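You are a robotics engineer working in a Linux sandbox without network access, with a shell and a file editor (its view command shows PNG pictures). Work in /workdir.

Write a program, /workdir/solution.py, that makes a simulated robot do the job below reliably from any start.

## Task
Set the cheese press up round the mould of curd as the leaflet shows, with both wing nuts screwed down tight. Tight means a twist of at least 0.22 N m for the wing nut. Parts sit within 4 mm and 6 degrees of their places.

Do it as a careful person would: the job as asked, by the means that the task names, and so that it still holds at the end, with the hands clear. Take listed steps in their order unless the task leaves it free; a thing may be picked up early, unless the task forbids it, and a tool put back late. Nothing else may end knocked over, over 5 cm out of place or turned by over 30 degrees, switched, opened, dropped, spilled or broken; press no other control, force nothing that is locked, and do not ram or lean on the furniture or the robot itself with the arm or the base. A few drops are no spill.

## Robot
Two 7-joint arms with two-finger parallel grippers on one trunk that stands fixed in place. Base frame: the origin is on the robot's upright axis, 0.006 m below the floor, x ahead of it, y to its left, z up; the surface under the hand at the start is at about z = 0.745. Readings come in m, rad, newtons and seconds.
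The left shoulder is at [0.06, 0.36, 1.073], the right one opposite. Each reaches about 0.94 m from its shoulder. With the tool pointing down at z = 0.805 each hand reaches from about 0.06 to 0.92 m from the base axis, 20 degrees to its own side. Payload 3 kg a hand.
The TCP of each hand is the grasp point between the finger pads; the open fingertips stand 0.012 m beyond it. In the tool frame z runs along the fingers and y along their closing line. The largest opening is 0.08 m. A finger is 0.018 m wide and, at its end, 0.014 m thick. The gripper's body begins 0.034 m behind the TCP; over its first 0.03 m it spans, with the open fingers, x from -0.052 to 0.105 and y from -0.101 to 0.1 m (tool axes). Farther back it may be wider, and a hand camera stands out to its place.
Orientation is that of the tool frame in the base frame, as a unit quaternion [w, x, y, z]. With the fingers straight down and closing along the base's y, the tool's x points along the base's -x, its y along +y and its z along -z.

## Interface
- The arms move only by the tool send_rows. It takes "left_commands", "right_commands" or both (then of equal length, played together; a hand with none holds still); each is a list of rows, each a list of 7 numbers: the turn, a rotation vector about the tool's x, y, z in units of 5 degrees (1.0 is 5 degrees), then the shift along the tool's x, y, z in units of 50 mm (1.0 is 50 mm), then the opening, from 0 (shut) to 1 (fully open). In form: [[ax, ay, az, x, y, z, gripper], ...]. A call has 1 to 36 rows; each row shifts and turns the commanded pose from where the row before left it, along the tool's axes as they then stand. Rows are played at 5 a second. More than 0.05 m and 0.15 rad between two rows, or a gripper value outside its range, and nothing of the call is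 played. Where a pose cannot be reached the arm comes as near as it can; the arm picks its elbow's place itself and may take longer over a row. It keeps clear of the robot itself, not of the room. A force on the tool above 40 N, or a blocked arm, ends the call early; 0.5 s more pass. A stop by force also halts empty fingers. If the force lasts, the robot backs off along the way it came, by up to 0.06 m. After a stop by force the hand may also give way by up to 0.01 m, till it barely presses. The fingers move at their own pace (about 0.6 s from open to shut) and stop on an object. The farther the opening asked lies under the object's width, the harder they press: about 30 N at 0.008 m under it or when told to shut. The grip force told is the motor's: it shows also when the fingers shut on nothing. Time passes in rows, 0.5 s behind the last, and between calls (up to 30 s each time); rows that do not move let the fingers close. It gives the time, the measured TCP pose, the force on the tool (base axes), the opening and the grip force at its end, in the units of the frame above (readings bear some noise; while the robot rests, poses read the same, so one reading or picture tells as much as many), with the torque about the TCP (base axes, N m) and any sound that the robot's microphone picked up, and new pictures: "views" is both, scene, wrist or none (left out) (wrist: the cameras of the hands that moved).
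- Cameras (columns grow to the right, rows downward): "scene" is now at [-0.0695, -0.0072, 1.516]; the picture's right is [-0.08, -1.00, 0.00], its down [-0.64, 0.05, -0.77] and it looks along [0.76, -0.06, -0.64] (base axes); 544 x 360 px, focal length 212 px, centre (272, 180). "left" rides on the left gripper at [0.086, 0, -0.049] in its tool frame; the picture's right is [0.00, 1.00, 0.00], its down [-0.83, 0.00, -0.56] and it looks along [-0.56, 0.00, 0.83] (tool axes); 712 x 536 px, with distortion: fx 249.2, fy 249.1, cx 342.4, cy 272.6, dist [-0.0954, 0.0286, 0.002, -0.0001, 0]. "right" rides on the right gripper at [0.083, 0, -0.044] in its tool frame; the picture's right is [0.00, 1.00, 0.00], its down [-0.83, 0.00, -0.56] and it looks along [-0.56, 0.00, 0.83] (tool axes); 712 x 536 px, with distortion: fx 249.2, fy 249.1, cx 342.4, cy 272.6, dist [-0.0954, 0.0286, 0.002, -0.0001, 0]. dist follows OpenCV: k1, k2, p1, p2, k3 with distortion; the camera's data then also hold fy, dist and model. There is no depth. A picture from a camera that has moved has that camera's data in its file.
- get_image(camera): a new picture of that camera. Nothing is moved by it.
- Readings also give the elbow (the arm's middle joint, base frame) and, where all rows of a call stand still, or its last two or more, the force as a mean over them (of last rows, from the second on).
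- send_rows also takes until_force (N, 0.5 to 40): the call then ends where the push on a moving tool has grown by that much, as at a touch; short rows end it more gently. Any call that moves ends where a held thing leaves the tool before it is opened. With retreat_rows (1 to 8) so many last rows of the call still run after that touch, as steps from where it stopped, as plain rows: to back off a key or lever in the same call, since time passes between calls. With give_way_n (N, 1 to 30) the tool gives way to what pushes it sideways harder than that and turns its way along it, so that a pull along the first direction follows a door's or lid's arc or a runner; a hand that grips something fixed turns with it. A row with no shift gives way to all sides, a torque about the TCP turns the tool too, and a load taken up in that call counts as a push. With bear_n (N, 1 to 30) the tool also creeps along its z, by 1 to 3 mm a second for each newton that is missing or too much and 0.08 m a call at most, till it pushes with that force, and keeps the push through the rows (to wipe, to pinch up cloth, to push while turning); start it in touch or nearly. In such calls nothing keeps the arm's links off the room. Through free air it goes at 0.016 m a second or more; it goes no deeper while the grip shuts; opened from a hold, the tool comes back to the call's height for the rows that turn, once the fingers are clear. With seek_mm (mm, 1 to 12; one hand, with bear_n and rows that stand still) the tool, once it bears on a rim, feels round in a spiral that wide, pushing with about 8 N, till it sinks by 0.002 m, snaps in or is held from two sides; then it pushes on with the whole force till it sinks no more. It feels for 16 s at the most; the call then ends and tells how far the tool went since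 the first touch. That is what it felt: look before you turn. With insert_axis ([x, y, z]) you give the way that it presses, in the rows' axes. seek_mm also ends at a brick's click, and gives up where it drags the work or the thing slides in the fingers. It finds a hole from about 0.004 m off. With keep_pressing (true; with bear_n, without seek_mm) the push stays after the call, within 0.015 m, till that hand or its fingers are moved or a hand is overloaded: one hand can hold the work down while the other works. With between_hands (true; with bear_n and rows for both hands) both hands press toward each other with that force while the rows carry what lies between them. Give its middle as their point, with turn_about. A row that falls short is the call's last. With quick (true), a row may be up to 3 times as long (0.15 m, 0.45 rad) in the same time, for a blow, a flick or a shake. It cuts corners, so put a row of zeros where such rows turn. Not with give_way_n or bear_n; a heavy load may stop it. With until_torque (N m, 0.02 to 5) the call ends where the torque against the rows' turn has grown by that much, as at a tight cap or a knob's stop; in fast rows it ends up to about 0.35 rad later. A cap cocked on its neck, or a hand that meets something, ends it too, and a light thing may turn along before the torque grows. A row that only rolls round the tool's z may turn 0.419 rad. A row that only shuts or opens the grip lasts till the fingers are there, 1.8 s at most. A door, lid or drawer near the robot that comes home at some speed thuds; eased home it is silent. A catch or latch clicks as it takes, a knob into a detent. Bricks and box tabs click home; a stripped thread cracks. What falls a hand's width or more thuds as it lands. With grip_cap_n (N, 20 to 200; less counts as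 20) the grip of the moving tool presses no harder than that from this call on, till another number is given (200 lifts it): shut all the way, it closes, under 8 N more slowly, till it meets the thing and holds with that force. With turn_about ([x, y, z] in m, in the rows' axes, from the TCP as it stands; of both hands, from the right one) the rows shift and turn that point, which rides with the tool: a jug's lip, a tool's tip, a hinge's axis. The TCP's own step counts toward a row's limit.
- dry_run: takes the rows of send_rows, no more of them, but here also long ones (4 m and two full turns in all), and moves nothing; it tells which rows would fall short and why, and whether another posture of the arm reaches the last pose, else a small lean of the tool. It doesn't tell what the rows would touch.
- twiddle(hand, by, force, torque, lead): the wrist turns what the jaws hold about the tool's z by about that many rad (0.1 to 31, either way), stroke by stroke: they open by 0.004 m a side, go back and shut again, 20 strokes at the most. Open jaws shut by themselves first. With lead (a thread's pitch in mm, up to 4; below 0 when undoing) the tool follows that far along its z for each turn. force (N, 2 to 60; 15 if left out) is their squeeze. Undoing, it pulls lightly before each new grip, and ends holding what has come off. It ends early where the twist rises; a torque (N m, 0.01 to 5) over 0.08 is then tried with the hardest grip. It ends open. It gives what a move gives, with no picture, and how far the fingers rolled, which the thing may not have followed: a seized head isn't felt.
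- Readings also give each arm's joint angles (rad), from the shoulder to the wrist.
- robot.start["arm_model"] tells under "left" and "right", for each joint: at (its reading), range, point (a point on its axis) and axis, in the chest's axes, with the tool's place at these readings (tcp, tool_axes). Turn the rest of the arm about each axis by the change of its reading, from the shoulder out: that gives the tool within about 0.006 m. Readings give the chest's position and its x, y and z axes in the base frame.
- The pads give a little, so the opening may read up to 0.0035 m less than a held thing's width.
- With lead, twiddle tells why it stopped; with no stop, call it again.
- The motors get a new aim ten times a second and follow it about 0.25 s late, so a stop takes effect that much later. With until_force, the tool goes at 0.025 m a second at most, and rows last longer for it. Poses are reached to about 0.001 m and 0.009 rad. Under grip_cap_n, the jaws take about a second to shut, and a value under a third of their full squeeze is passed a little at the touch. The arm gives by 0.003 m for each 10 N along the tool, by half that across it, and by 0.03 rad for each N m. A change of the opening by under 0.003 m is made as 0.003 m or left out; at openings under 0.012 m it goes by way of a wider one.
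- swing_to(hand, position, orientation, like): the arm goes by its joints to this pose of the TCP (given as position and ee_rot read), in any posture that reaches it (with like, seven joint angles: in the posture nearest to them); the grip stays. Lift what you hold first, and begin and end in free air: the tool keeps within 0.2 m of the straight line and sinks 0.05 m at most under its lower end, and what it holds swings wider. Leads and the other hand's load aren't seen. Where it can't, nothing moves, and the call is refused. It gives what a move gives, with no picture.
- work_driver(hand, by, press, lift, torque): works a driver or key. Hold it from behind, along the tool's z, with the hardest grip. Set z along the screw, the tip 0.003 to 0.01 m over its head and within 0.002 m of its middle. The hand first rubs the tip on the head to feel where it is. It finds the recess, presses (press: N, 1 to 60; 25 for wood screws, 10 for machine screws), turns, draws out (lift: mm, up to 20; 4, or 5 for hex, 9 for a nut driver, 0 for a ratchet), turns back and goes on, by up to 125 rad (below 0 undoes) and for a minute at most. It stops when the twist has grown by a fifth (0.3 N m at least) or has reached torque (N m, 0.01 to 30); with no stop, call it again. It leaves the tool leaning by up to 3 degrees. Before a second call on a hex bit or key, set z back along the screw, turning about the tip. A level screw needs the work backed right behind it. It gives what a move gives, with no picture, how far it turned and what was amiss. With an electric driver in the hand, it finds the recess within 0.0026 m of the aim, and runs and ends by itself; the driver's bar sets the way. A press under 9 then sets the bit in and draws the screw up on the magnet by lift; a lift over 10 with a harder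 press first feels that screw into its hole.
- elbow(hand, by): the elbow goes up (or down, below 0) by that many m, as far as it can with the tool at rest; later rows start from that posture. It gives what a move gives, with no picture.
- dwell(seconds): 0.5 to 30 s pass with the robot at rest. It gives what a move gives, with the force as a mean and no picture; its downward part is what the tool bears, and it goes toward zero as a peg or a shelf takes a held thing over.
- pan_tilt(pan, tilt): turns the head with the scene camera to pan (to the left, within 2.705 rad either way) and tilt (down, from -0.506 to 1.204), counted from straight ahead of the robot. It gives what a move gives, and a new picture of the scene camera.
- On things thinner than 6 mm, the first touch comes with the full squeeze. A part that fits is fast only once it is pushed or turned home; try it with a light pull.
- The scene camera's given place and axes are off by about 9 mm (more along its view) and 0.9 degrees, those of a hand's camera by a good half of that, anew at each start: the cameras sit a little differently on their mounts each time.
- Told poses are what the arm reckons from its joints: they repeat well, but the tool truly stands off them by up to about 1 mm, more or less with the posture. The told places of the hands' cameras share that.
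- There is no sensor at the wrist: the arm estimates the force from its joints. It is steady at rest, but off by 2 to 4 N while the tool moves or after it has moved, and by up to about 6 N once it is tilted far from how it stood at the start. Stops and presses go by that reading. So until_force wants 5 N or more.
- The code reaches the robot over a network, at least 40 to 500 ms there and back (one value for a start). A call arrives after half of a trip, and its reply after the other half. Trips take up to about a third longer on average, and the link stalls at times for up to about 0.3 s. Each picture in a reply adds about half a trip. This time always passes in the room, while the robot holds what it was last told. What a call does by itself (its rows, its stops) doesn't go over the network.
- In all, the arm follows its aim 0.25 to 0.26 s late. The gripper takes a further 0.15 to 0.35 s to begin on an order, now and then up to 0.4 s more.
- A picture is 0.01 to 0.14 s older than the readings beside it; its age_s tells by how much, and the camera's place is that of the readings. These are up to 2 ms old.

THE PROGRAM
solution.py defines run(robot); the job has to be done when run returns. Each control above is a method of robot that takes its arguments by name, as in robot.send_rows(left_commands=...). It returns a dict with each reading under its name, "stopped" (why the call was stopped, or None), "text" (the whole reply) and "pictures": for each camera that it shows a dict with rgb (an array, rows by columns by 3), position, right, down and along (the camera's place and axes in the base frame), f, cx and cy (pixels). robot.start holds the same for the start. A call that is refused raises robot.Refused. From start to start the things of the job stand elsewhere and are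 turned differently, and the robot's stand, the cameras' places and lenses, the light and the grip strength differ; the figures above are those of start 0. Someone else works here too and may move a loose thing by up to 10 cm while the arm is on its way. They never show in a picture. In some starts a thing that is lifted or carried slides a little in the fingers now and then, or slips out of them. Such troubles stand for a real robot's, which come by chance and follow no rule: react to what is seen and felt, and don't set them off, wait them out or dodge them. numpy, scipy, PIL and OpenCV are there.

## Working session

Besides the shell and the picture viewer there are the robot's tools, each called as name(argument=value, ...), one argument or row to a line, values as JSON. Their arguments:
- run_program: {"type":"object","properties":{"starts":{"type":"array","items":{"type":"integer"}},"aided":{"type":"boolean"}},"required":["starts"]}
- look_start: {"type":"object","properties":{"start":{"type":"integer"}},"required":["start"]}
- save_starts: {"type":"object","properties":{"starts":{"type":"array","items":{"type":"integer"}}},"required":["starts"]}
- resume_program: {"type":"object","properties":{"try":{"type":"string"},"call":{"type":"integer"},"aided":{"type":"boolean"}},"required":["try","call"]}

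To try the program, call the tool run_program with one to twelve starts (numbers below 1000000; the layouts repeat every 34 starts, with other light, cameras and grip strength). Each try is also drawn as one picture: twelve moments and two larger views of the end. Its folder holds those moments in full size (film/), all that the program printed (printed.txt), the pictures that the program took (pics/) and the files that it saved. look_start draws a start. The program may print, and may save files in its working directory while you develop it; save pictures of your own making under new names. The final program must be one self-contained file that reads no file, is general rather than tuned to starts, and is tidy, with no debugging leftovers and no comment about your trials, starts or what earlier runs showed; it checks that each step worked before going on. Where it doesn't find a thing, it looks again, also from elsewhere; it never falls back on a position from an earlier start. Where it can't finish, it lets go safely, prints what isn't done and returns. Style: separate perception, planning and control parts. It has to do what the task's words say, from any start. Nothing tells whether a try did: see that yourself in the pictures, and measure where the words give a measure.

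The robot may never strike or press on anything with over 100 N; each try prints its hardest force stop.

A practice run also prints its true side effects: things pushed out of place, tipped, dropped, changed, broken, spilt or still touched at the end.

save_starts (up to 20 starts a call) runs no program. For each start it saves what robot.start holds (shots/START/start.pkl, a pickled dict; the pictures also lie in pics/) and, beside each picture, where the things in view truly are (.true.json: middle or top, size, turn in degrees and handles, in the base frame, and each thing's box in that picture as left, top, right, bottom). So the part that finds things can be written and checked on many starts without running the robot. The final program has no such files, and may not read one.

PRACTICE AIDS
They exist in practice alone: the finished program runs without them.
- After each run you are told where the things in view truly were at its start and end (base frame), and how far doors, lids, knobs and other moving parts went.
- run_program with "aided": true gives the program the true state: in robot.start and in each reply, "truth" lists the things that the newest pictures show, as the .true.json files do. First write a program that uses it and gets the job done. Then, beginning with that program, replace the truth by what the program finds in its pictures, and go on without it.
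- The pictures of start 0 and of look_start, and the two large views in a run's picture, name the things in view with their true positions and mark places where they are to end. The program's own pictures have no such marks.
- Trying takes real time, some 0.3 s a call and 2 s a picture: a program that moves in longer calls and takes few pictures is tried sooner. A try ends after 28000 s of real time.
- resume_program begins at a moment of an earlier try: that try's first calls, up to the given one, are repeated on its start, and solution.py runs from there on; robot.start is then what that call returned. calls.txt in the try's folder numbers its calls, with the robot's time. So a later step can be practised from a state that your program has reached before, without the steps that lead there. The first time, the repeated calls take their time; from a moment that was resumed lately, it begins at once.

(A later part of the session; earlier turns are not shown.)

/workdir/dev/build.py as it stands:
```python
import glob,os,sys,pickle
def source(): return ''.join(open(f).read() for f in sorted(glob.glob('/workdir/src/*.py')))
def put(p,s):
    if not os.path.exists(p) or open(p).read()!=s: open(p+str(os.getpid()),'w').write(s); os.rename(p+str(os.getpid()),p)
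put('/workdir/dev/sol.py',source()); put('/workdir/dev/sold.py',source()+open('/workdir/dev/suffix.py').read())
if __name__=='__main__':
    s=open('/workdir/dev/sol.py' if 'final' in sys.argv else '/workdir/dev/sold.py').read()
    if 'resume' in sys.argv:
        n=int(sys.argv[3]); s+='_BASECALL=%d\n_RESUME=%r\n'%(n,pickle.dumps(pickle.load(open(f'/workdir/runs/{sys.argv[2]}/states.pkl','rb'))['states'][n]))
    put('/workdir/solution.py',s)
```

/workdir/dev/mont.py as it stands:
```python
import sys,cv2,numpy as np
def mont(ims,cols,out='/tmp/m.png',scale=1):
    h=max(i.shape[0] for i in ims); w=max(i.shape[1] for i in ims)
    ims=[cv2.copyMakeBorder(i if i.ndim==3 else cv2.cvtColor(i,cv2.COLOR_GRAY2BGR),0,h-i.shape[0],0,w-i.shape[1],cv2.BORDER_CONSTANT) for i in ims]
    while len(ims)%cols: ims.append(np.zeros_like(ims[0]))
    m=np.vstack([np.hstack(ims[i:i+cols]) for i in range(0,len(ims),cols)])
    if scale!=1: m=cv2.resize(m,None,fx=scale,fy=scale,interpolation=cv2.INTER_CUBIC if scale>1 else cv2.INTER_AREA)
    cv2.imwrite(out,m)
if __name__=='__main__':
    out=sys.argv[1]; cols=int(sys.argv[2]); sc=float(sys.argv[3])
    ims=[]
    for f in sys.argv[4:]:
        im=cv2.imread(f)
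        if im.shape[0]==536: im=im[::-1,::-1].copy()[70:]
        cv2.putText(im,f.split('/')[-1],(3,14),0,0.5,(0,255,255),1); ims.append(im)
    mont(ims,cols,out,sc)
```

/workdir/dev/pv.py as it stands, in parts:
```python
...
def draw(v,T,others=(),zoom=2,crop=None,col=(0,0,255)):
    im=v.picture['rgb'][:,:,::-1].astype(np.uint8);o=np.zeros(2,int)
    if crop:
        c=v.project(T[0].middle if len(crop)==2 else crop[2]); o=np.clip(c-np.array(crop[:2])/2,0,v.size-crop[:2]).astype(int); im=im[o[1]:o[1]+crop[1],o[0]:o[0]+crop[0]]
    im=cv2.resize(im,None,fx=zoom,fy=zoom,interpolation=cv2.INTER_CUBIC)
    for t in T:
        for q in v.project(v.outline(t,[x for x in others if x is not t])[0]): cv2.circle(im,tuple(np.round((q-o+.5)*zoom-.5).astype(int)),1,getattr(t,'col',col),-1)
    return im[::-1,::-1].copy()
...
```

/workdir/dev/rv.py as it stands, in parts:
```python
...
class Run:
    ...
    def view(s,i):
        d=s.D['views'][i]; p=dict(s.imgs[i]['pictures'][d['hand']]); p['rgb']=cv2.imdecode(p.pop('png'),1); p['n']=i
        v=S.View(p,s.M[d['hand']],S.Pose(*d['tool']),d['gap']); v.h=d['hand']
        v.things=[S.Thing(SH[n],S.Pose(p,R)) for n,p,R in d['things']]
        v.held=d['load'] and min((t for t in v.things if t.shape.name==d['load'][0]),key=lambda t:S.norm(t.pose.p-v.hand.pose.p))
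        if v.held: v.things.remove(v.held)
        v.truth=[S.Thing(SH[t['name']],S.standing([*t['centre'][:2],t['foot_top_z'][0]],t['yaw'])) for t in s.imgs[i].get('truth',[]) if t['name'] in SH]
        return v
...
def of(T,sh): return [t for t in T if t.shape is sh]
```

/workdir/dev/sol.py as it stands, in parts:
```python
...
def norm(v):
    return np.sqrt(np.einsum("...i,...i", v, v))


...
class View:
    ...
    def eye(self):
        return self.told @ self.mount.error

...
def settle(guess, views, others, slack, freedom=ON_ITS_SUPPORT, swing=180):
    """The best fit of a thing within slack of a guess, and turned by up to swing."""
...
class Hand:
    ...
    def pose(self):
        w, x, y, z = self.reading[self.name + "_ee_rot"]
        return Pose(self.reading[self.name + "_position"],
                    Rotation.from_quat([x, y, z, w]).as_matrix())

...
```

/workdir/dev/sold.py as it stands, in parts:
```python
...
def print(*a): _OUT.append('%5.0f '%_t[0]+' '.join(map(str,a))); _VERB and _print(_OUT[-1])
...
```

View /tmp/m.png

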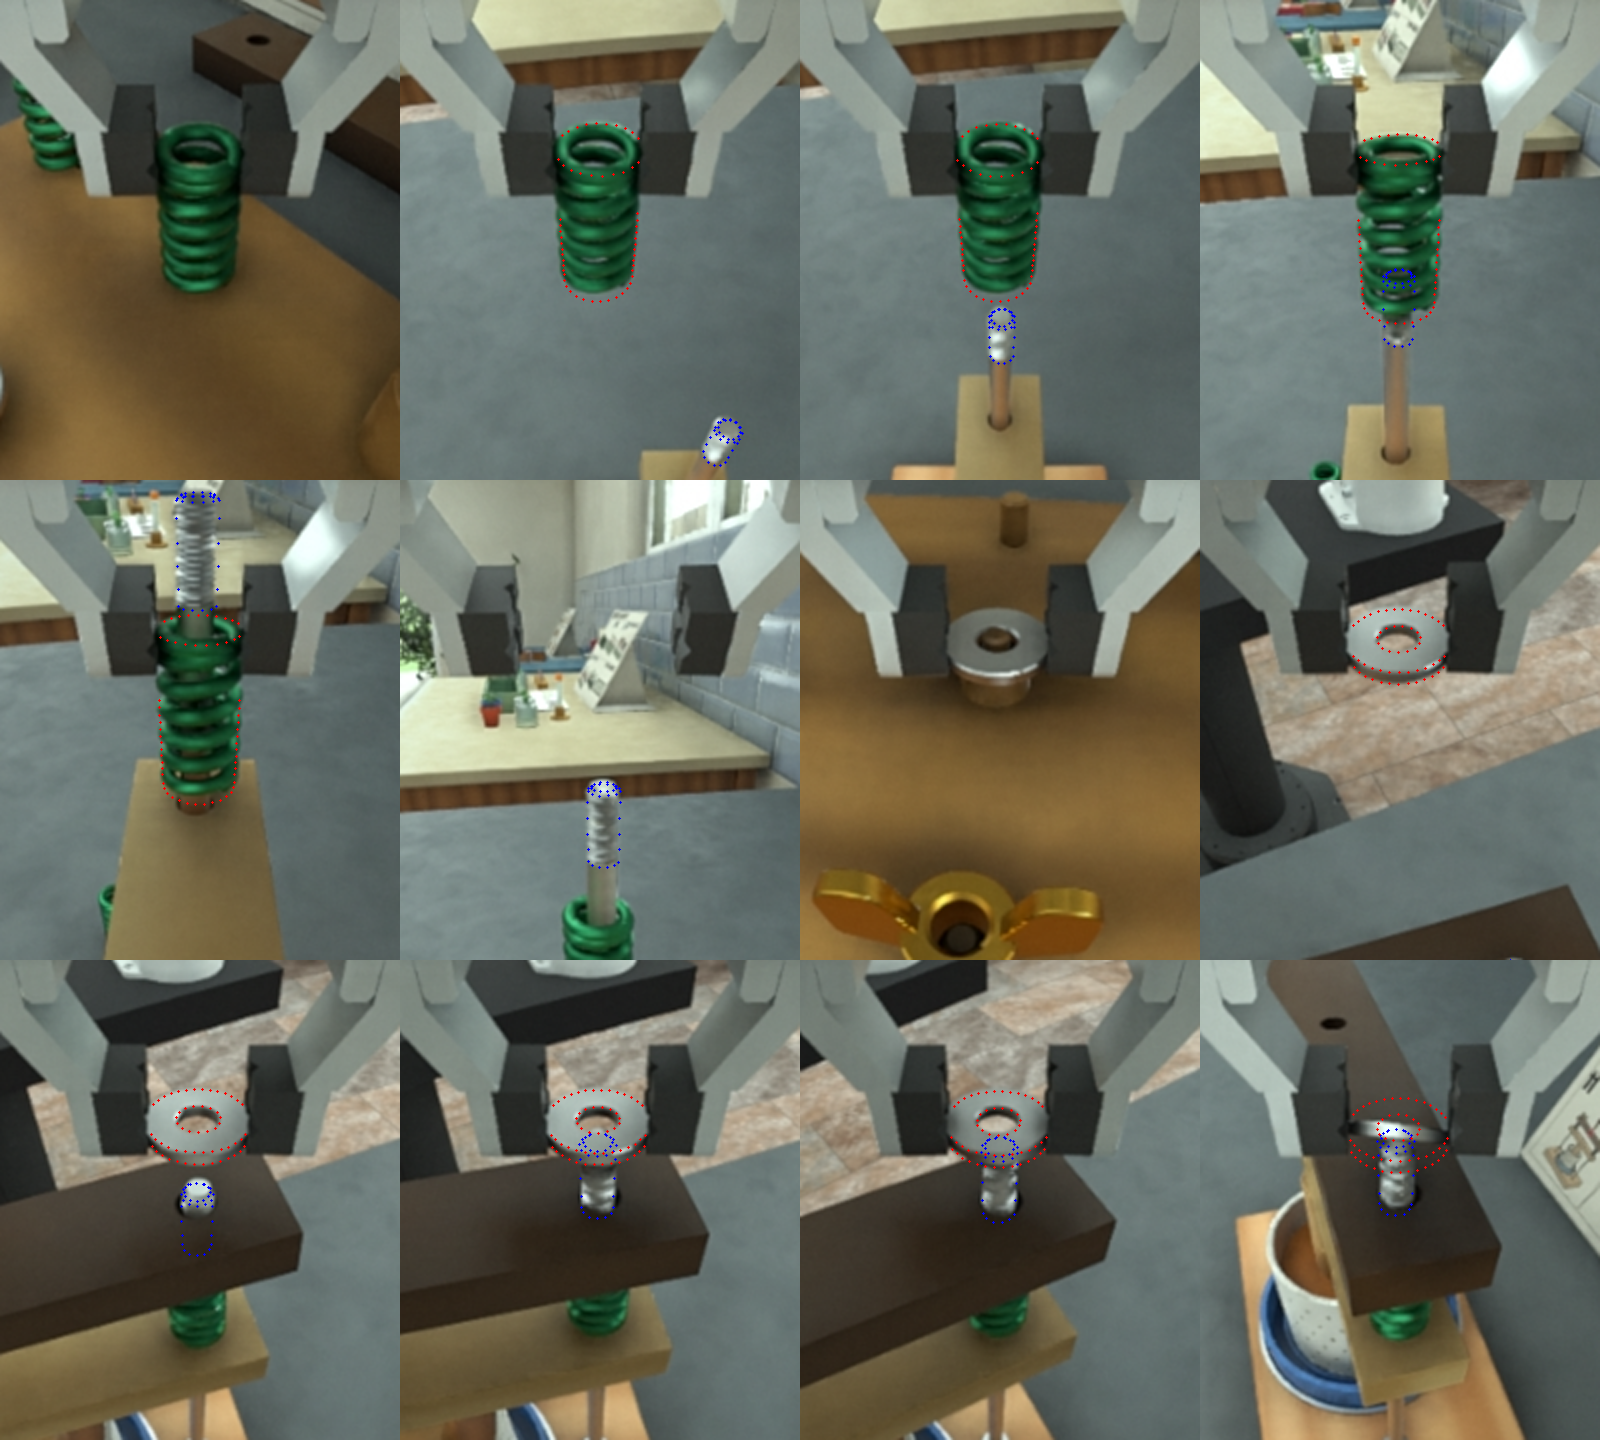

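```bash
cd /workdir && W=300 dev/lg 015_start0 1100 1600 | grep -v 'homed\|hold.* = ' | head -50; echo; W=150 dev/lg 015_start2 | sed -n '/install pressure/,$p' | grep -v 'homed\|hold.* = \|measure press spring.*ev 1' | head -90
```

```text
 1102    # twiddle ['fingers rolled: 16.232', 'strokes: 6']
 1174    # twiddle ['fingers rolled: 15.708', 'strokes: 6']
 1245    # twiddle ['fingers rolled: 15.708', 'strokes: 6']
 1316    # twiddle ['fingers rolled: 15.708', 'strokes: 6']
 1317 == install wing nut 0.088 call 626
 1317  take R (0.0, 0.0) lean 0 cost 0.1 twist 85
 1328   measure wing nut [179] (-0.6 0.9 0.0) 0.8° ev 0.93  T (-0.7 0.0 0.7) yaw 1.0
 1329   measure wing nut [180] (0.0 -1.1 0.0) -0.3° ev 1.02  T (-0.7 -1.0 0.7) yaw 0.7
 1336   shut 0.0162 30.3
 1336   hold [181] (-0.0 0.0 0.0) -0.0° ev 0.80>0.79  T (0.2 -0.0 -0.0) yaw 0.7
 1348 SETBACK the rods is not where it was expected
 1358   touch (0.1 0.7 9.1) [1.3, 0.6, 1.1]
 1366   relocate wing nut True (-0.9 -0.7 0.0) -0°  T (-0.9 -0.0 0.7) yaw -0.6 tilt 0
 1366 == install wing nut 0.088 call 657
 1366  take R (0.0, 0.0) lean 0 cost 0.9 twist -1
 1371   measure wing nut [187] (1.4 0.2 0.0) -0.3° ev 0.99  T (0.5 0.2 0.7) yaw -0.9
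 1372   measure wing nut [188] (-2.3 -0.4 0.0) 0.3° ev 1.04  T (-1.8 -0.2 0.7) yaw -0.5
 1379   shut 0.0162 29.8
 1379   hold [189] (0.9 -0.0 -0.0) 0.0° ev 0.66>0.81  T (-2.0 0.3 1.3) yaw 0.1
 1392   measure rods [191, 190] (-3.6 1.7 -0.0) 1.0° ev 0.55  T (-1.6 0.9 0.7) yaw 0.9
 1398   touch (-0.4 -1.1 5.7) [2.4, 1.5, 3.1]
 1398   entered False (0.3 -1.1 -0.8).2
 1405   touch (0.6 -0.7 6.7) [-0.3, -1.4, 3.0]
 1405   entered False (0.4 -0.6 -0.5).2
 1412 SETBACK the rods is not where it was expected
 1422   touch (-0.3 -0.6 10.5) [-0.7, -0.6, 2.2]
 1430   relocate wing nut True (1.5 -0.2 0.0) -0°  T (-0.9 0.2 0.7) yaw 0.1 tilt 0
 1430 == install wing nut 0.088 call 702
 1430  take R (0.0, 0.0) lean 0 cost 0.7 twist 0
 1435   measure wing nut [201] (0.3 -0.1 0.0) 0.2° ev 0.94  T (-0.6 0.2 0.7) yaw 0.3
 1436   measure wing nut [202] (-1.3 0.1 0.0) 0.3° ev 1.05  T (-1.9 0.2 0.7) yaw 0.6
 1444   shut 0.0162 29.7
 1444   hold [203] (0.6 0.0 0.0) -0.0° ev 0.92>0.99  T (-1.2 0.2 0.3) yaw -0.3
 1457 SETBACK the rods is not where it was expected
 1468   touch (0.4 -0.8 9.5) [1.1, 1.1, 0.7]
 1476   relocate wing nut True (0.1 0.3 0.0) 1°  T (-0.5 0.4 0.7) yaw 0.4 tilt 0
 1476 == install wing nut 0.088 call 730
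 1476  take R (0.0, 0.0) lean 0 cost 0.7 twist 0
 1481   measure wing nut [209] (0.3 -0.5 0.0) -0.8° ev 0.95  T (-0.1 -0.0 0.7) yaw -0.5
 1482   measure wing nut [210] (-1.3 0.3 0.0) 0.4° ev 1.11  T (-1.4 0.3 0.7) yaw -0.1
 1490   shut 0.0162 30.2
 1490   hold [211] (-0.4 0.0 -0.0) 0.0° ev 0.88>0.88  T (0.4 -0.3 -0.0) yaw -0.2
 1502 SETBACK the rods is not where it was expected
 1502 real 2219 s, cpu 123 s

  223 == install pressure bar 0 call 143
  223  slide pressure bar L at 84 (-4.5 179.9 0.0) turn 0 cost 1.5 lean 48
  231   shut 0.0 19.3
  239   measure pressure bar [41] (-0.2 1.0 0.0) -0.0° ev 1.11  T (-0.7 -0.1 0.2) yaw -0.6
  241   measure pressure bar [42] (0.2 0.6 0.0) 0.0° ev 1.20  T (-0.5 0.5 0.2) yaw -0.6
  245   touch (0.2 -0.1 7.6) [-0.7, 0.9, 0.3]
  252   measure pressure bar [43] (0.3 1.1 0.0) 0.1° ev 1.18  T (0.4 1.7 0.2) yaw -0.5
  252  take L (-0.047, 0) lean 0 cost 3.2 twist -88
  261   measure pressure bar [44] (-0.1 -2.3 0.0) -0.0° ev 1.03  T (0.3 -0.6 0.2) yaw -0.5
  262   measure pressure bar [45] (-0.1 0.4 0.0) -0.1° ev 1.12  T (0.2 -0.2 0.2) yaw -0.6
  269   shut 0.0356 23.9
  269   hold [46] (-0.2 -0.0 -0.0) 0.0° ev 1.07>1.06  T (-0.0 -0.6 0.4) yaw -0.5
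  276   hold [47] (-0.8 -0.1 -0.9) -0.7° ev 0.74>0.93  T (0.2 -1.5 1.5) yaw 0.1
  278   hold [48] (0.2 0.4 0.6) 0.2° ev 0.86>0.94  T (-0.0 -1.8 0.8) yaw -0.6
  280   hold [49] (0.9 -0.1 0.1) -0.1° ev 0.72>0.96  T (0.1 -1.0 1.7) yaw -0.6
  280   measure rods [49, 48, 47] (-0.8 -0.3 -0.1) -0.1° ev 0.46  T (-0.7 -1.1 0.2) 
  285   hold [50] (-0.6 0.2 -0.7) -0.1° ev 0.65>0.93  T (-0.3 -1.4 1.8) yaw -0.1 tilt 1
  285   entered True (0.3 -0.3 -8.4).1
  293   touch (-0.2 0.1 5.1) [-0.8, 1.2, 0.7]
  293   lowered True (0.2 -0.3 0.5)
  296   measure pressure bar [51] (-0.3 -0.0 0.0) -0.1° ev 0.78  T (0.2 -1.4 0.2) yaw -0.3
  296 == install press spring -0.088 call 182
  296  take R (0.0, 0.0) lean 0 cost 2.3 twist 60
  316   shut 0.0194 24.2
  316   hold [54] (-0.7 0.0 0.0) -0.0° ev 1.02>1.04  T (0.4 -0.6 -0.1) 
  328   measure rods [56, 55] (3.2 1.1 -0.1) 2.1° ev 0.51  T (2.5 -0.0 0.2) yaw 2.0
  333   entered True (-0.8 0.2 -8.2).4
  338   lowered True (-0.8 0.1 -4.2)
  341 == install press spring 0.088 call 211
  341  take R (0.0, 0.0) lean -15 cost 2.9 twist 60
  354   shut 0.0191 24.1
  354   hold [61] (-0.2 -0.0 -0.0) -0.0° ev 1.02>1.01  T (-0.8 -1.4 0.5) 
  364 SETBACK the rods is not where it was expected
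  376   touch (0.3 0.7 9.8) [1.4, -1.1, 0.4]
  393   relocate press spring True (0.9 -0.7 0.0) -0°  T (0.3 -0.1 0.2) 
  393 == install press spring 0.088 call 244
  393  take L (0.0, 0.0) lean -15 cost 2.9 twist -30
  396   measure press spring [67] (0.7 -0.2 0.0) -0.0° ev 0.90  T (1.0 -0.2 0.2) 
  404   shut 0.0187 24.2
  416   measure rods [71, 70] (-2.0 -0.3 -0.1) -2.3° ev 0.68  T (0.5 -0.3 0.2) yaw -0.3
  421   entered True (0.1 -0.0 -9.8).3
  426   lowered True (-0.2 0.7 -4.5)
  429 == install top bar 0 call 270
  429  slide top bar R at -89 (-24.1 -74.2 0.0) turn -21 cost 0.8 lean 15
  444   shut 0.0 19.1
  449   measure top bar [74] (-0.1 -0.1 0.0) 0.0° ev 0.56  T (-0.2 -0.6 0.2) yaw 0.4
  451   measure top bar [75] (0.6 0.5 0.0) 0.0° ev 0.65  T (0.4 -0.1 0.2) yaw 0.4
  455   touch (0.8 -0.2 8.7) [-0.3, -1.5, 2.1]
  460   measure top bar [76] (1.8 -0.6 0.0) -2.0° ev 0.53  T (-0.1 -0.1 0.2) yaw 0.3
  460  take R (-0.05, 0) lean -10 cost 2.3 twist 78
  465   measure top bar [77] (0.1 0.2 0.0) -0.1° ev 0.89  T (-0.0 0.0 0.2) yaw 0.2
  466   measure top bar [78] (-0.0 -0.4 0.0) -0.1° ev 0.77  T (-0.0 -0.4 0.2) yaw 0.1
  473   shut 0.0356 23.8
  473   hold [79] (-0.7 0.0 -0.0) 0.0° ev 0.34>0.41  T (-0.3 0.9 -0.6) yaw 0.2
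  484   hold [81] (-0.2 -0.2 0.7) -0.0° ev 0.58>0.61  T (0.1 1.0 -0.4) yaw -0.1
  486   measure rods [82, 81, 80] (4.6 0.3 -0.4) -3.1° ev 0.51  T (5.1 0.0 -0.1) yaw -3.3
  491   hold [83] (0.1 0.2 -3.2) -2.4° ev 0.39>0.63  T (0.2 0.6 6.2) yaw -0.4 tilt 3
  491   entered False (0.1 -0.4 -4.7) tilt 3.2
  494   hold [84] (-0.2 -0.3 0.2) -0.0° ev 0.61>0.66  T (0.6 0.8 4.5) yaw -0.3 tilt 3
  499   hold [85] (-0.6 0.2 -3.0) -3.5° ev 0.34>0.72  T (0.0 0.7 7.3) yaw -0.3 tilt 4
  499   entered False (-0.1 0.7 -5.6) tilt 3.8
  501   hold [86] (-0.0 -0.0 -0.2) 0.0° ev 0.74>0.77  T (0.5 1.0 5.9) yaw -0.3 tilt 3
  503   hold [87] (-0.1 0.4 0.2) 0.0° ev 0.73>0.80  T (0.6 0.5 0.4) yaw -0.1
  505   hold [88] (-0.5 -0.4 -0.3) 0.0° ev 0.50>0.73  T (-0.2 0.5 0.5) yaw -0.5
  506   hold [89] (0.6 0.4 0.0) 0.0° ev 0.57>0.74  T (0.3 -0.2 0.6) yaw -0.3
  506 SETBACK the rods is not where it was expected
  516   touch (0.2 0.8 9.2) [1.2, -0.7, 2.1]
  530   relocate top bar True (-0.5 -0.6 0.0) -0°  T (0.8 -1.1 0.2) yaw -0.4 tilt 0
  530 == install top bar 0 call 332
  530  take L (-0.025, 0) lean 0 cost 1.0 twist -0
  537   measure top bar [93] (-0.4 0.3 0.0) -0.1° ev 0.97  T (0.4 -0.9 0.2) yaw -0.5
  540   measure top bar [94] (0.8 -0.2 0.0) 0.1° ev 0.99  T (1.1 -1.1 0.2) yaw -0.4
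  547   shut 0.0356 24.0
  547   hold [95] (0.4 -0.0 -0.0) -0.0° ev 0.86>0.92  T (0.8 0.0 -0.2) yaw -0.5
  556   hold [96] (0.2 0.4 -0.4) -0.3° ev 0.97>1.03  T (-0.0 -0.6 1.3) yaw -0.2
  558   hold [97] (-0.8 0.0 -0.0) -0.1° ev 0.73>1.02  T (0.1 -0.9 0.1) yaw -0.3
  560   hold [98] (0.3 -0.5 0.0) 0.0° ev 0.95>1.03  T (-0.0 -0.3 0.6) yaw -0.1
  560 SETBACK the rods is not where it was expected
  570   touch (-0.7 0.3 9.5) [-0.6, -0.9, 0.3]
  578   relocate top bar True (-0.4 0.2 0.0) 0°  T (1.0 -0.5 0.2) yaw -0.1 tilt 0
  578 == install top bar 0 call 367
  578  take L (-0.025, 0) lean 0 cost 0.9 twist -0
  582   measure top bar [102] (0.3 0.1 0.0) -0.1° ev 0.98  T (1.2 -0.4 0.2) yaw -0.2
  586   measure top bar [103] (-0.2 -0.2 0.0) 0.1° ev 1.00  T (1.1 -0.6 0.2) yaw -0.1
  592   shut 0.0356 23.6
  592   hold [104] (-0.0 0.0 0.0) -0.0° ev 0.94>0.94  T (1.1 -0.6 0.3) yaw 0.1
  602   hold [105] (-0.2 -0.6 0.5) -0.1° ev 0.87>1.05  T (-0.1 -1.3 0.9) yaw -0.5 tilt 1
  604   hold [106] (-0.3 0.5 -0.1) -0.1° ev 0.87>1.03  T (-0.5 -0.4 0.7) yaw -0.1 tilt 1
  606   hold [107] (1.0 -0.0 -0.8) 0.0° ev 0.86>1.05  T (-0.1 -0.8 1.4) yaw -0.5 tilt 1
  606 SETBACK the rods is not where it was expected
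```

```bash
cd /workdir && for s in 4 5; do W=150 dev/lg 015_start$s | sed -n '/install pressure/,$p' | grep -v 'homed\|hold.* = \|measure pressure bar.*ev 1' | head -40; done
```

```text
  260 == install pressure bar 0 call 151
  260  slide pressure bar L at 75 (1.1 118.3 0.0) turn 6 cost 1.0 lean 30
  268   shut 0.0 20.1
  280   touch (0.8 -0.5 8.0) [-0.5, 0.3, 1.0]
  286  take L (-0.047, 0) lean 0 cost 3.5 twist -91
  303   shut 0.0358 27.9
  303   hold [50] (-0.2 0.0 0.0) -0.0° ev 1.04>1.04  T (-0.5 -1.1 0.3) yaw 0.1
  312   hold [51] (-0.1 -0.1 -0.7) -0.1° ev 0.90>0.95  T (-0.0 -1.2 0.4) yaw -0.5
  315   hold [52] (-0.2 0.4 0.5) 0.3° ev 0.86>0.99  T (0.3 -1.2 0.8) 
  317   hold [53] (0.5 -0.1 0.3) 0.0° ev 0.86>0.97  T (0.2 -1.2 0.1) yaw -0.4
  317 SETBACK the rods is not where it was expected
  328   touch (0.1 0.5 9.6) [0.3, -0.3, -2.2]
  336   relocate pressure bar True (0.3 -0.1 0.0) 0°  T (0.4 -0.6 0.5) yaw 0.2 tilt 0
  336 == install pressure bar 0 call 195
  336  take L (-0.047, 0) lean 0 cost 2.6 twist 0
  350   shut 0.0358 27.5
  350   hold [59] (0.1 -0.0 -0.0) 0.0° ev 1.08>1.09  T (0.3 -1.0 0.6) yaw -0.1
  360   hold [60] (-0.3 0.1 0.8) 0.4° ev 0.93>1.01  T (-0.5 -0.7 -0.2) yaw -0.1
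  362   hold [61] (0.6 0.2 -0.5) -0.1° ev 0.88>0.98  T (0.1 -1.4 0.1) yaw 0.5
  364   hold [62] (0.0 0.0 -0.1) -0.0° ev 1.00>1.01  T (-0.4 -0.7 0.1) yaw -0.5
  364 SETBACK the rods is not where it was expected
  375   touch (0.4 0.1 10.0) [0.4, 0.5, 2.3]
  386   relocate pressure bar True (-0.1 0.3 0.0) 0°  T (0.3 -0.5 0.5) yaw 0.2 tilt 0
  386 == install pressure bar 0 call 227
  386  take L (-0.047, 0) lean 0 cost 2.6 twist 0
  401   shut 0.0358 28.4
  401   hold [68] (-0.2 0.0 0.0) -0.0° ev 1.10>1.11  T (0.5 -1.5 0.7) 
  412   hold [69] (-0.2 0.3 0.8) 0.1° ev 0.90>0.98  T (0.2 -1.2 0.5) yaw 0.4
  414   hold [70] (0.5 0.2 0.2) 0.1° ev 0.83>0.95  T (0.1 -1.2 0.4) yaw 0.3
  416   hold [71] (-0.2 0.0 0.0) -0.2° ev 0.94>0.95  T (0.5 -1.6 0.9) yaw -0.1
  416 SETBACK the rods is not where it was expected
  427   touch (-0.1 0.2 9.2) [-1.4, 1.3, -1.1]
  435   relocate pressure bar True (-0.0 -0.1 0.0) -0°  T (-0.1 -0.0 0.5) yaw -0.3 tilt 0
  435 == install pressure bar 0 call 259
  435  take L (-0.047, 0) lean 0 cost 2.5 twist -0
  451   shut 0.0358 27.9
  451   hold [77] (0.3 -0.0 -0.0) -0.0° ev 1.08>1.15  T (-0.1 -0.2 0.7) yaw -0.3
  455    # send_rows ['stopped in row 5 (left hand): the held thing left the tool; the commanded pose is now the measured one']
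  455 SETBACK the pressure bar has left the fingers
  455 real 546 s, cpu 52 s
  226 == install pressure bar 0 call 140
  226  slide pressure bar R at -84 (-9.0 -6.3 0.0) turn -7 cost 0.8 lean 40
  256   shut 0.0 30.7
  266   touch (0.3 0.4 8.7) [-0.6, -0.3, 1.8]
  269  take R (0.097, 0) lean 28 cost 4.2 twist -91
  288   shut 0.0361 39.8
  288   hold [46] (-0.1 -0.0 0.0) 0.0° ev 0.88>0.88  T (1.5 0.2 0.3) yaw -0.4 tilt 1
  313   touch (-0.1 -0.2 9.9) [0.0, 0.3, -0.6]
  315  take L (-0.047, 0) lean 0 cost 2.5 twist -0
  335   shut 0.0356 40.1
  335   hold [49] (-0.1 -0.0 0.0) 0.0° ev 0.87>0.87  T (0.5 -0.2 -0.1) yaw 0.2
  344   hold [50] (-0.6 -0.4 0.1) -0.2° ev 0.75>0.91  T (-0.4 -0.4 0.8) 
  346   hold [51] (0.6 -0.2 0.5) 0.2° ev 0.77>0.90  T (-0.1 -0.3 0.6) yaw -0.5 tilt 1
  348   hold [52] (-0.3 -0.0 -0.8) 0.0° ev 0.82>0.94  T (-0.4 -0.4 0.7) yaw -0.4
  348 SETBACK the rods is not where it was expected
  359   touch (0.3 0.2 9.2) [-3.1, 1.6, -1.5]
  366   relocate pressure bar True (-0.3 0.6 0.0) 0°  T (0.0 0.7 0.9) yaw 0.1 tilt 0
  366 == install pressure bar 0 call 202
  366  take L (-0.047, 0) lean 0 cost 2.5 twist 0
  378   shut 0.0356 39.4
  378   hold [58] (-0.3 0.0 -0.0) 0.0° ev 0.83>0.82  T (0.2 0.5 -0.0) yaw 0.3
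  388   hold [59] (0.2 -0.4 -0.2) -0.2° ev 0.80>0.91  T (-0.3 -1.0 0.6) yaw -0.4
  390   hold [60] (-0.4 -0.2 0.8) -0.1° ev 0.82>0.93  T (0.2 -0.7 0.7) yaw -0.4
  392   hold [61] (-0.2 0.1 -0.8) 0.1° ev 0.81>0.94  T (0.2 -0.7 0.8) yaw -0.4
  392 SETBACK the rods is not where it was expected
  402   touch (0.2 0.8 9.3) [-2.4, 0.6, 5.8]
  410   relocate pressure bar True (-0.3 0.1 0.0) 0°  T (-0.1 -0.2 0.9) 
  410 == install pressure bar 0 call 232
  410  take L (-0.047, 0) lean 0 cost 2.5 twist -0
  420   shut 0.0356 39.9
  420   hold [67] (-0.2 -0.0 -0.0) -0.0° ev 1.08>1.09  T (0.2 0.0 -0.1) yaw 0.1
  430   hold [68] (0.2 0.1 -0.6) -0.1° ev 0.79>0.95  T (-0.1 -0.3 0.3) yaw -0.6
  432   hold [69] (-0.3 -0.3 1.1) 0.0° ev 0.77>0.94  T (0.4 -0.9 0.3) yaw -0.1
  434   hold [70] (0.5 0.1 -1.1) -0.2° ev 0.89>0.95  T (0.3 -0.0 1.0) yaw -0.1
  434 SETBACK the rods is not where it was expected
  445   touch (0.2 0.5 9.3) [-1.8, 0.5, -1.1]
  454   relocate pressure bar True (-0.2 0.0 0.0) 0°  T (-0.0 0.1 0.9) yaw -0.2 tilt 0
  454 == install pressure bar 0 call 264
  454  take L (-0.047, 0) lean 0 cost 2.5 twist -0
  465   shut 0.0356 40.4
```

View /workdir/runs/015_start0/film.png

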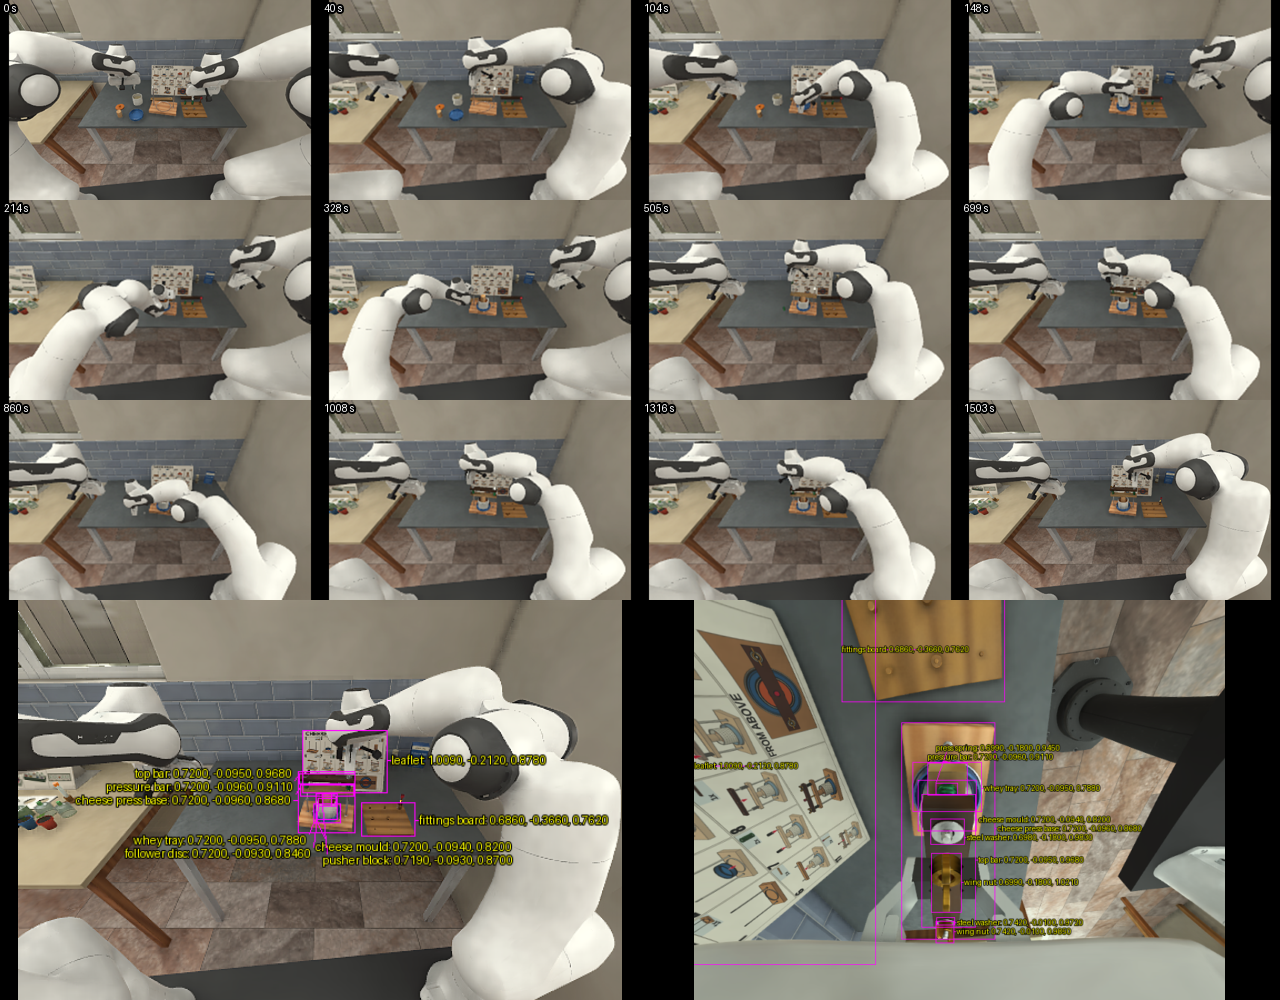

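```bash
cd /workdir/dev && python - <<'E'
from rv import *
R=Run('015_start0')
n=-1
last=None
for i,(nm,k,r) in enumerate(R.L):
    if nm=='twiddle' or 'bear_n' in k: print(i,nm,{a:b for a,b in k.items() if 'comm' not in a},r['stopped'],[l for l in r['text'].split('\n') if not l.startswith(('left','chest','head','truth','right_j','right_e'))])
    if nm=='get_image':
        n+=1
        if n in (54,59,72,73,74,79,80,81,90,91,92,97,141,146,166,168,173,174,175,177,178,183,191):
            T=R.view(n).truth; z0=.745
            print(n,' '.join('%s %.1f/%s'%(t['name'].split()[-1][:4]+('P' if 'pressure' in t['name'] else '')+('' if 'bar' in t['name'] else '-+'[t['centre'][1]<-.1]),1000*(t['centre'][2]-z0),t['tilt']) for t in r['truth'] if t['centre'][2]>.84 and t['name'] not in ('leaflet','cheese press base')))
E
```

```text
54 disc- 101.0/0 bloc- 125.0/0 barP 164.0/0
59 disc- 101.0/0 bloc- 125.0/0 barP 164.0/0 spri- 283.0/0
72 disc- 101.0/0 bloc- 125.0/0 barP 164.0/0 spri- 257.0/1
73 disc- 101.0/0 bloc- 125.0/0 barP 164.0/0 spri- 201.0/2
74 disc- 101.0/0 bloc- 125.0/0 barP 166.0/5 spri- 189.0/0
79 disc- 101.0/0 bloc- 125.0/0 barP 166.0/5 spri- 189.0/0 spri+ 286.0/0
80 disc- 101.0/0 bloc- 125.0/0 barP 166.0/5 spri- 189.0/0 spri+ 259.0/0
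81 disc- 101.0/0 bloc- 125.0/0 barP 164.0/0 spri- 193.0/0 spri+ 193.0/0
90 disc- 101.0/0 bloc- 125.0/0 barP 164.0/0 spri+ 193.0/0 bar 274.0/0
91 disc- 101.0/0 bloc- 125.0/0 barP 164.0/0 spri+ 193.0/0 bar 246.0/0
92 disc- 101.0/0 bloc- 125.0/0 barP 165.0/2 spri+ 190.0/2 bar 227.0/5
97 disc- 101.0/0 bloc- 125.0/0 barP 165.0/2 spri- 198.0/2 spri+ 190.0/2 bar 227.0/5 wash- 265.0/0
141 disc- 101.0/0 bloc- 125.0/0 barP 164.0/0 spri+ 193.0/0 bar 221.0/0 wash- 231.0/0
146 disc- 101.0/0 bloc- 125.0/0 barP 164.0/0 spri+ 193.0/0 bar 221.0/0 wash- 231.0/0 wash+ 264.0/0
166 disc- 101.0/0 bloc- 125.0/0 barP 164.0/0 spri- 193.0/0 spri+ 193.0/0 bar 221.0/0 wash- 231.0/0 wash+ 263.0/179
168 disc- 101.0/0 bloc- 125.0/0 barP 164.0/0 spri- 193.0/0 spri+ 193.0/0 bar 221.0/0 wash- 231.0/0 wash+ 231.0/180
173 disc- 101.0/0 bloc- 125.0/0 barP 164.0/0 spri- 193.0/0 spri+ 193.0/0 bar 221.0/0 wash- 231.0/0 wash+ 231.0/180 nut- 276.0/0
174 disc- 101.0/0 bloc- 125.0/0 barP 164.0/0 spri- 193.0/0 spri+ 193.0/0 bar 221.0/0 wash- 231.0/0 wash+ 231.0/180 nut- 250.0/0
175 disc- 101.0/0 bloc- 125.0/0 barP 164.0/0 spri- 193.0/0 spri+ 193.0/0 bar 221.0/0 wash- 231.0/0 wash+ 231.0/180 nut- 250.0/0
177 disc- 101.0/0 bloc- 125.0/0 barP 164.0/0 spri- 193.0/0 spri+ 193.0/0 bar 221.0/0 wash- 231.0/0 wash+ 231.0/180 nut- 250.0/0
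620 send_rows {'bear_n': 5} None ['time_s: 1032.9', 'right_position: [0.7429, -0.0111, 0.9978]', 'right_wrist_force: [-0.2, -1.5, 4.0]', 'right_ft_torque: [0.0, -0.1, 0.06]', 'right_gripper_width: 0.0162', 'right_gripper_force: 30.1', "right joints allow a turn about the tool's z of: [0.873, -5.061]"]
621 twiddle {'hand': 'right', 'by': 20, 'lead': 1.25, 'torque': 0.35} None ['time_s: 1102.4', 'right_position: [0.7425, -0.0104, 0.9952]', 'right_wrist_force: [0.5, -2.5, 2.6]', 'right_mean force: [0.6, -2.42, 2.61]', 'right_ft_torque: [0.22, -0.06, -0.01]', 'right_gripper_width: 0.0462', 'right_gripper_force: 0.0', 'fingers rolled: 16.232', 'strokes: 6']
622 twiddle {'hand': 'right', 'by': 20, 'lead': 1.25, 'torque': 0.35} None ['time_s: 1173.5', 'right_position: [0.7421, -0.0103, 0.9932]', 'right_wrist_force: [0.8, -1.4, 0.4]', 'right_mean force: [0.9, -1.39, 0.41]', 'right_ft_torque: [0.17, 0.01, 0.07]', 'right_gripper_width: 0.0462', 'right_gripper_force: 0.1', 'fingers rolled: 15.708', 'strokes: 6']
623 twiddle {'hand': 'right', 'by': 20, 'lead': 1.25, 'torque': 0.35} None ['time_s: 1244.8', 'right_position: [0.7421, -0.0105, 0.9903]', 'right_wrist_force: [0.5, -1.0, 0.8]', 'right_mean force: [0.44, -1.2, 0.7]', 'right_ft_torque: [0.11, -0.11, -0.04]', 'right_gripper_width: 0.0462', 'right_gripper_force: 0.0', 'fingers rolled: 15.708', 'strokes: 6']
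624 twiddle {'hand': 'right', 'by': 20, 'lead': 1.25, 'torque': 0.35} None ['time_s: 1315.6', 'right_position: [0.7424, -0.011, 0.9879]', 'right_wrist_force: [0.0, 0.5, 0.3]', 'right_mean force: [-0.11, 0.46, 0.2]', 'right_ft_torque: [-0.18, -0.17, -0.02]', 'right_gripper_width: 0.0462', 'right_gripper_force: 0.1', 'fingers rolled: 15.708', 'strokes: 6']
178 disc- 101.0/0 bloc- 125.0/1 barP 166.0/3 spri- 189.0/3 spri+ 200.0/3 bar 223.0/3 wash- 227.0/3 wash+ 237.0/177 nut- 240.0/0
183 disc- 101.0/0 bloc- 125.0/1 barP 166.0/3 spri- 189.0/3 spri+ 200.0/3 bar 223.0/3 wash- 227.0/3 wash+ 237.0/177 nut+ 276.0/0 nut- 240.0/0
191 disc- 101.0/0 bloc- 125.0/1 barP 166.0/3 spri- 189.0/3 spri+ 200.0/3 bar 223.0/3 wash- 227.0/3 wash+ 237.0/177 nut+ 275.0/0 nut- 240.0/0
```

```bash
cd /workdir/dev && python - <<'E'
from rv import *
ims=[]
R=Run('015_start0')
for i in (93,94,95,129,130,131,142,143,144,162,163,164):
    v=R.view(i); t=min(of(v.things,S.WASHER),key=lambda t:S.norm(t.pose.p-R.view(i if i in(95,131,144,164) else i+1).hand.pose.p)); o=[x for x in v.things if x is not t]
    tr=min(of(v.truth,S.WASHER),key=lambda x:S.norm(x.pose.p-t.pose.p))
    f=S.settle(tr,[v],o,.003); print(i,1000*(f.pose.p-tr.pose.p),1000*(v.eye.p-tr.pose.p))
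    ims.append(draw(v,[f],zoom=5,crop=(80,80)))
mont(ims,3)
E
```

```text
93 [0.13 0.39 0.  ] [-33.47  24.1  127.78]
94 [ 0.67 -0.24  0.  ] [-93.44   2.61 113.08]
95 [1.97 0.55 0.  ] [-92.66   0.98  70.34]
129 [-0.35  0.1   0.  ] [-16.72 -71.58 128.37]
130 [0.18 0.52 0.  ] [-66.37 -64.73 113.91]
131 [0.12 0.03 0.  ] [-66.67 -65.12  69.31]
142 [-0.9   0.33  0.  ] [-27.05 -32.38 128.26]
143 [-0.56  1.6   0.  ] [ -1.22 -92.49 112.43]
144 [0.14 0.83 0.  ] [ -0.69 -92.75  71.88]
162 [-0.98  0.94  0.  ] [-38.03 -16.69 128.57]
163 [0.59 1.64 0.  ] [-45.77 -80.05 112.52]
164 [0.75 2.01 0.  ] [-44.29 -82.41  71.12]
```

View /tmp/m.png

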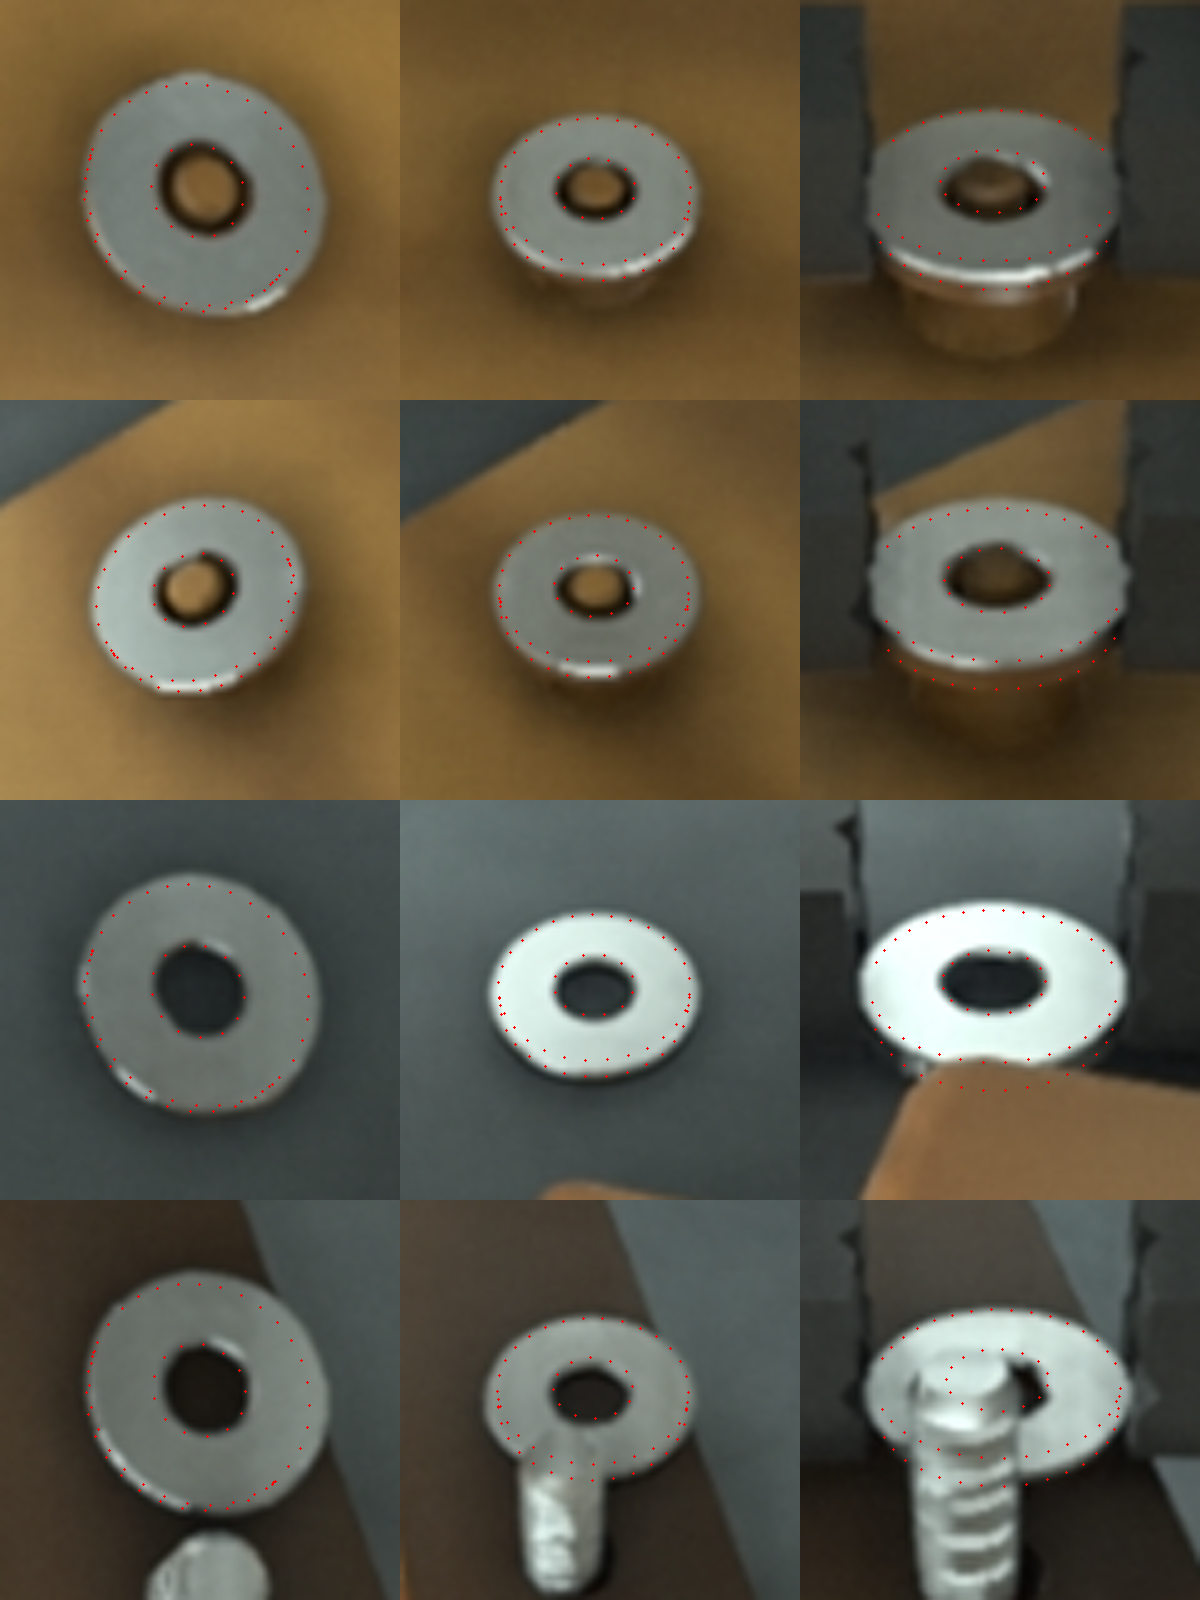

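```bash
cd /workdir/dev && python - <<'E'
from rv import *
ims=[]
R=Run('015_start0')
for sh,ii in ((S.SPRING,(55,56,57)),(S.SPRING,(75,76,77)),(S.NUT,(169,170,171)),(S.NUT,(176,177,178))):
  for i in ii:
    v=R.view(i); p=R.view(ii[2]).hand.pose.p; t=min(of(v.things,sh),key=lambda t:S.norm(t.pose.p-p)); o=[x for x in v.things if x is not t]
    tr=min(of(v.truth,sh),key=lambda x:S.norm(x.pose.p-t.pose.p))
    f=S.settle(tr,[v],o,.003,swing=10); print(i,1000*(f.pose.p-tr.pose.p),1000*(v.eye.p-tr.pose.p))
    ims.append(draw(v,[f],zoom=4,crop=(110,100)))
mont(ims,3)
E
```

```text
55 [-0.64 -0.37  0.  ] [-43.11  -5.22 162.95]
56 [-0.85  0.42  0.  ] [-67.07 -65.36 147.7 ]
57 [1.98 0.72 0.  ] [-67.06 -65.36 104.  ]
75 [-2.12 -0.09  0.  ] [-134.08   20.69  136.23]
76 [-0.74  0.76  0.  ] [-94.77  53.52 121.51]
77 [ 0.97 -0.05  0.  ] [-91.27  54.83  74.64]
169 [ 0.09 -0.36  0.  ] [-27.72 -30.44 134.65]
170 [0.54 0.09 0.  ] [ -6.93 -92.66 119.37]
171 [-0.16 -0.26  0.  ] [ -8.55 -93.36  73.17]
176 [0.45 0.67 0.  ] [-54.82 -52.44 133.86]
177 [-0.21 -0.03  0.  ] [-24.34 -88.71 119.73]
178 [-0.08  0.11  0.  ] [-21.42  88.92 124.05]
```

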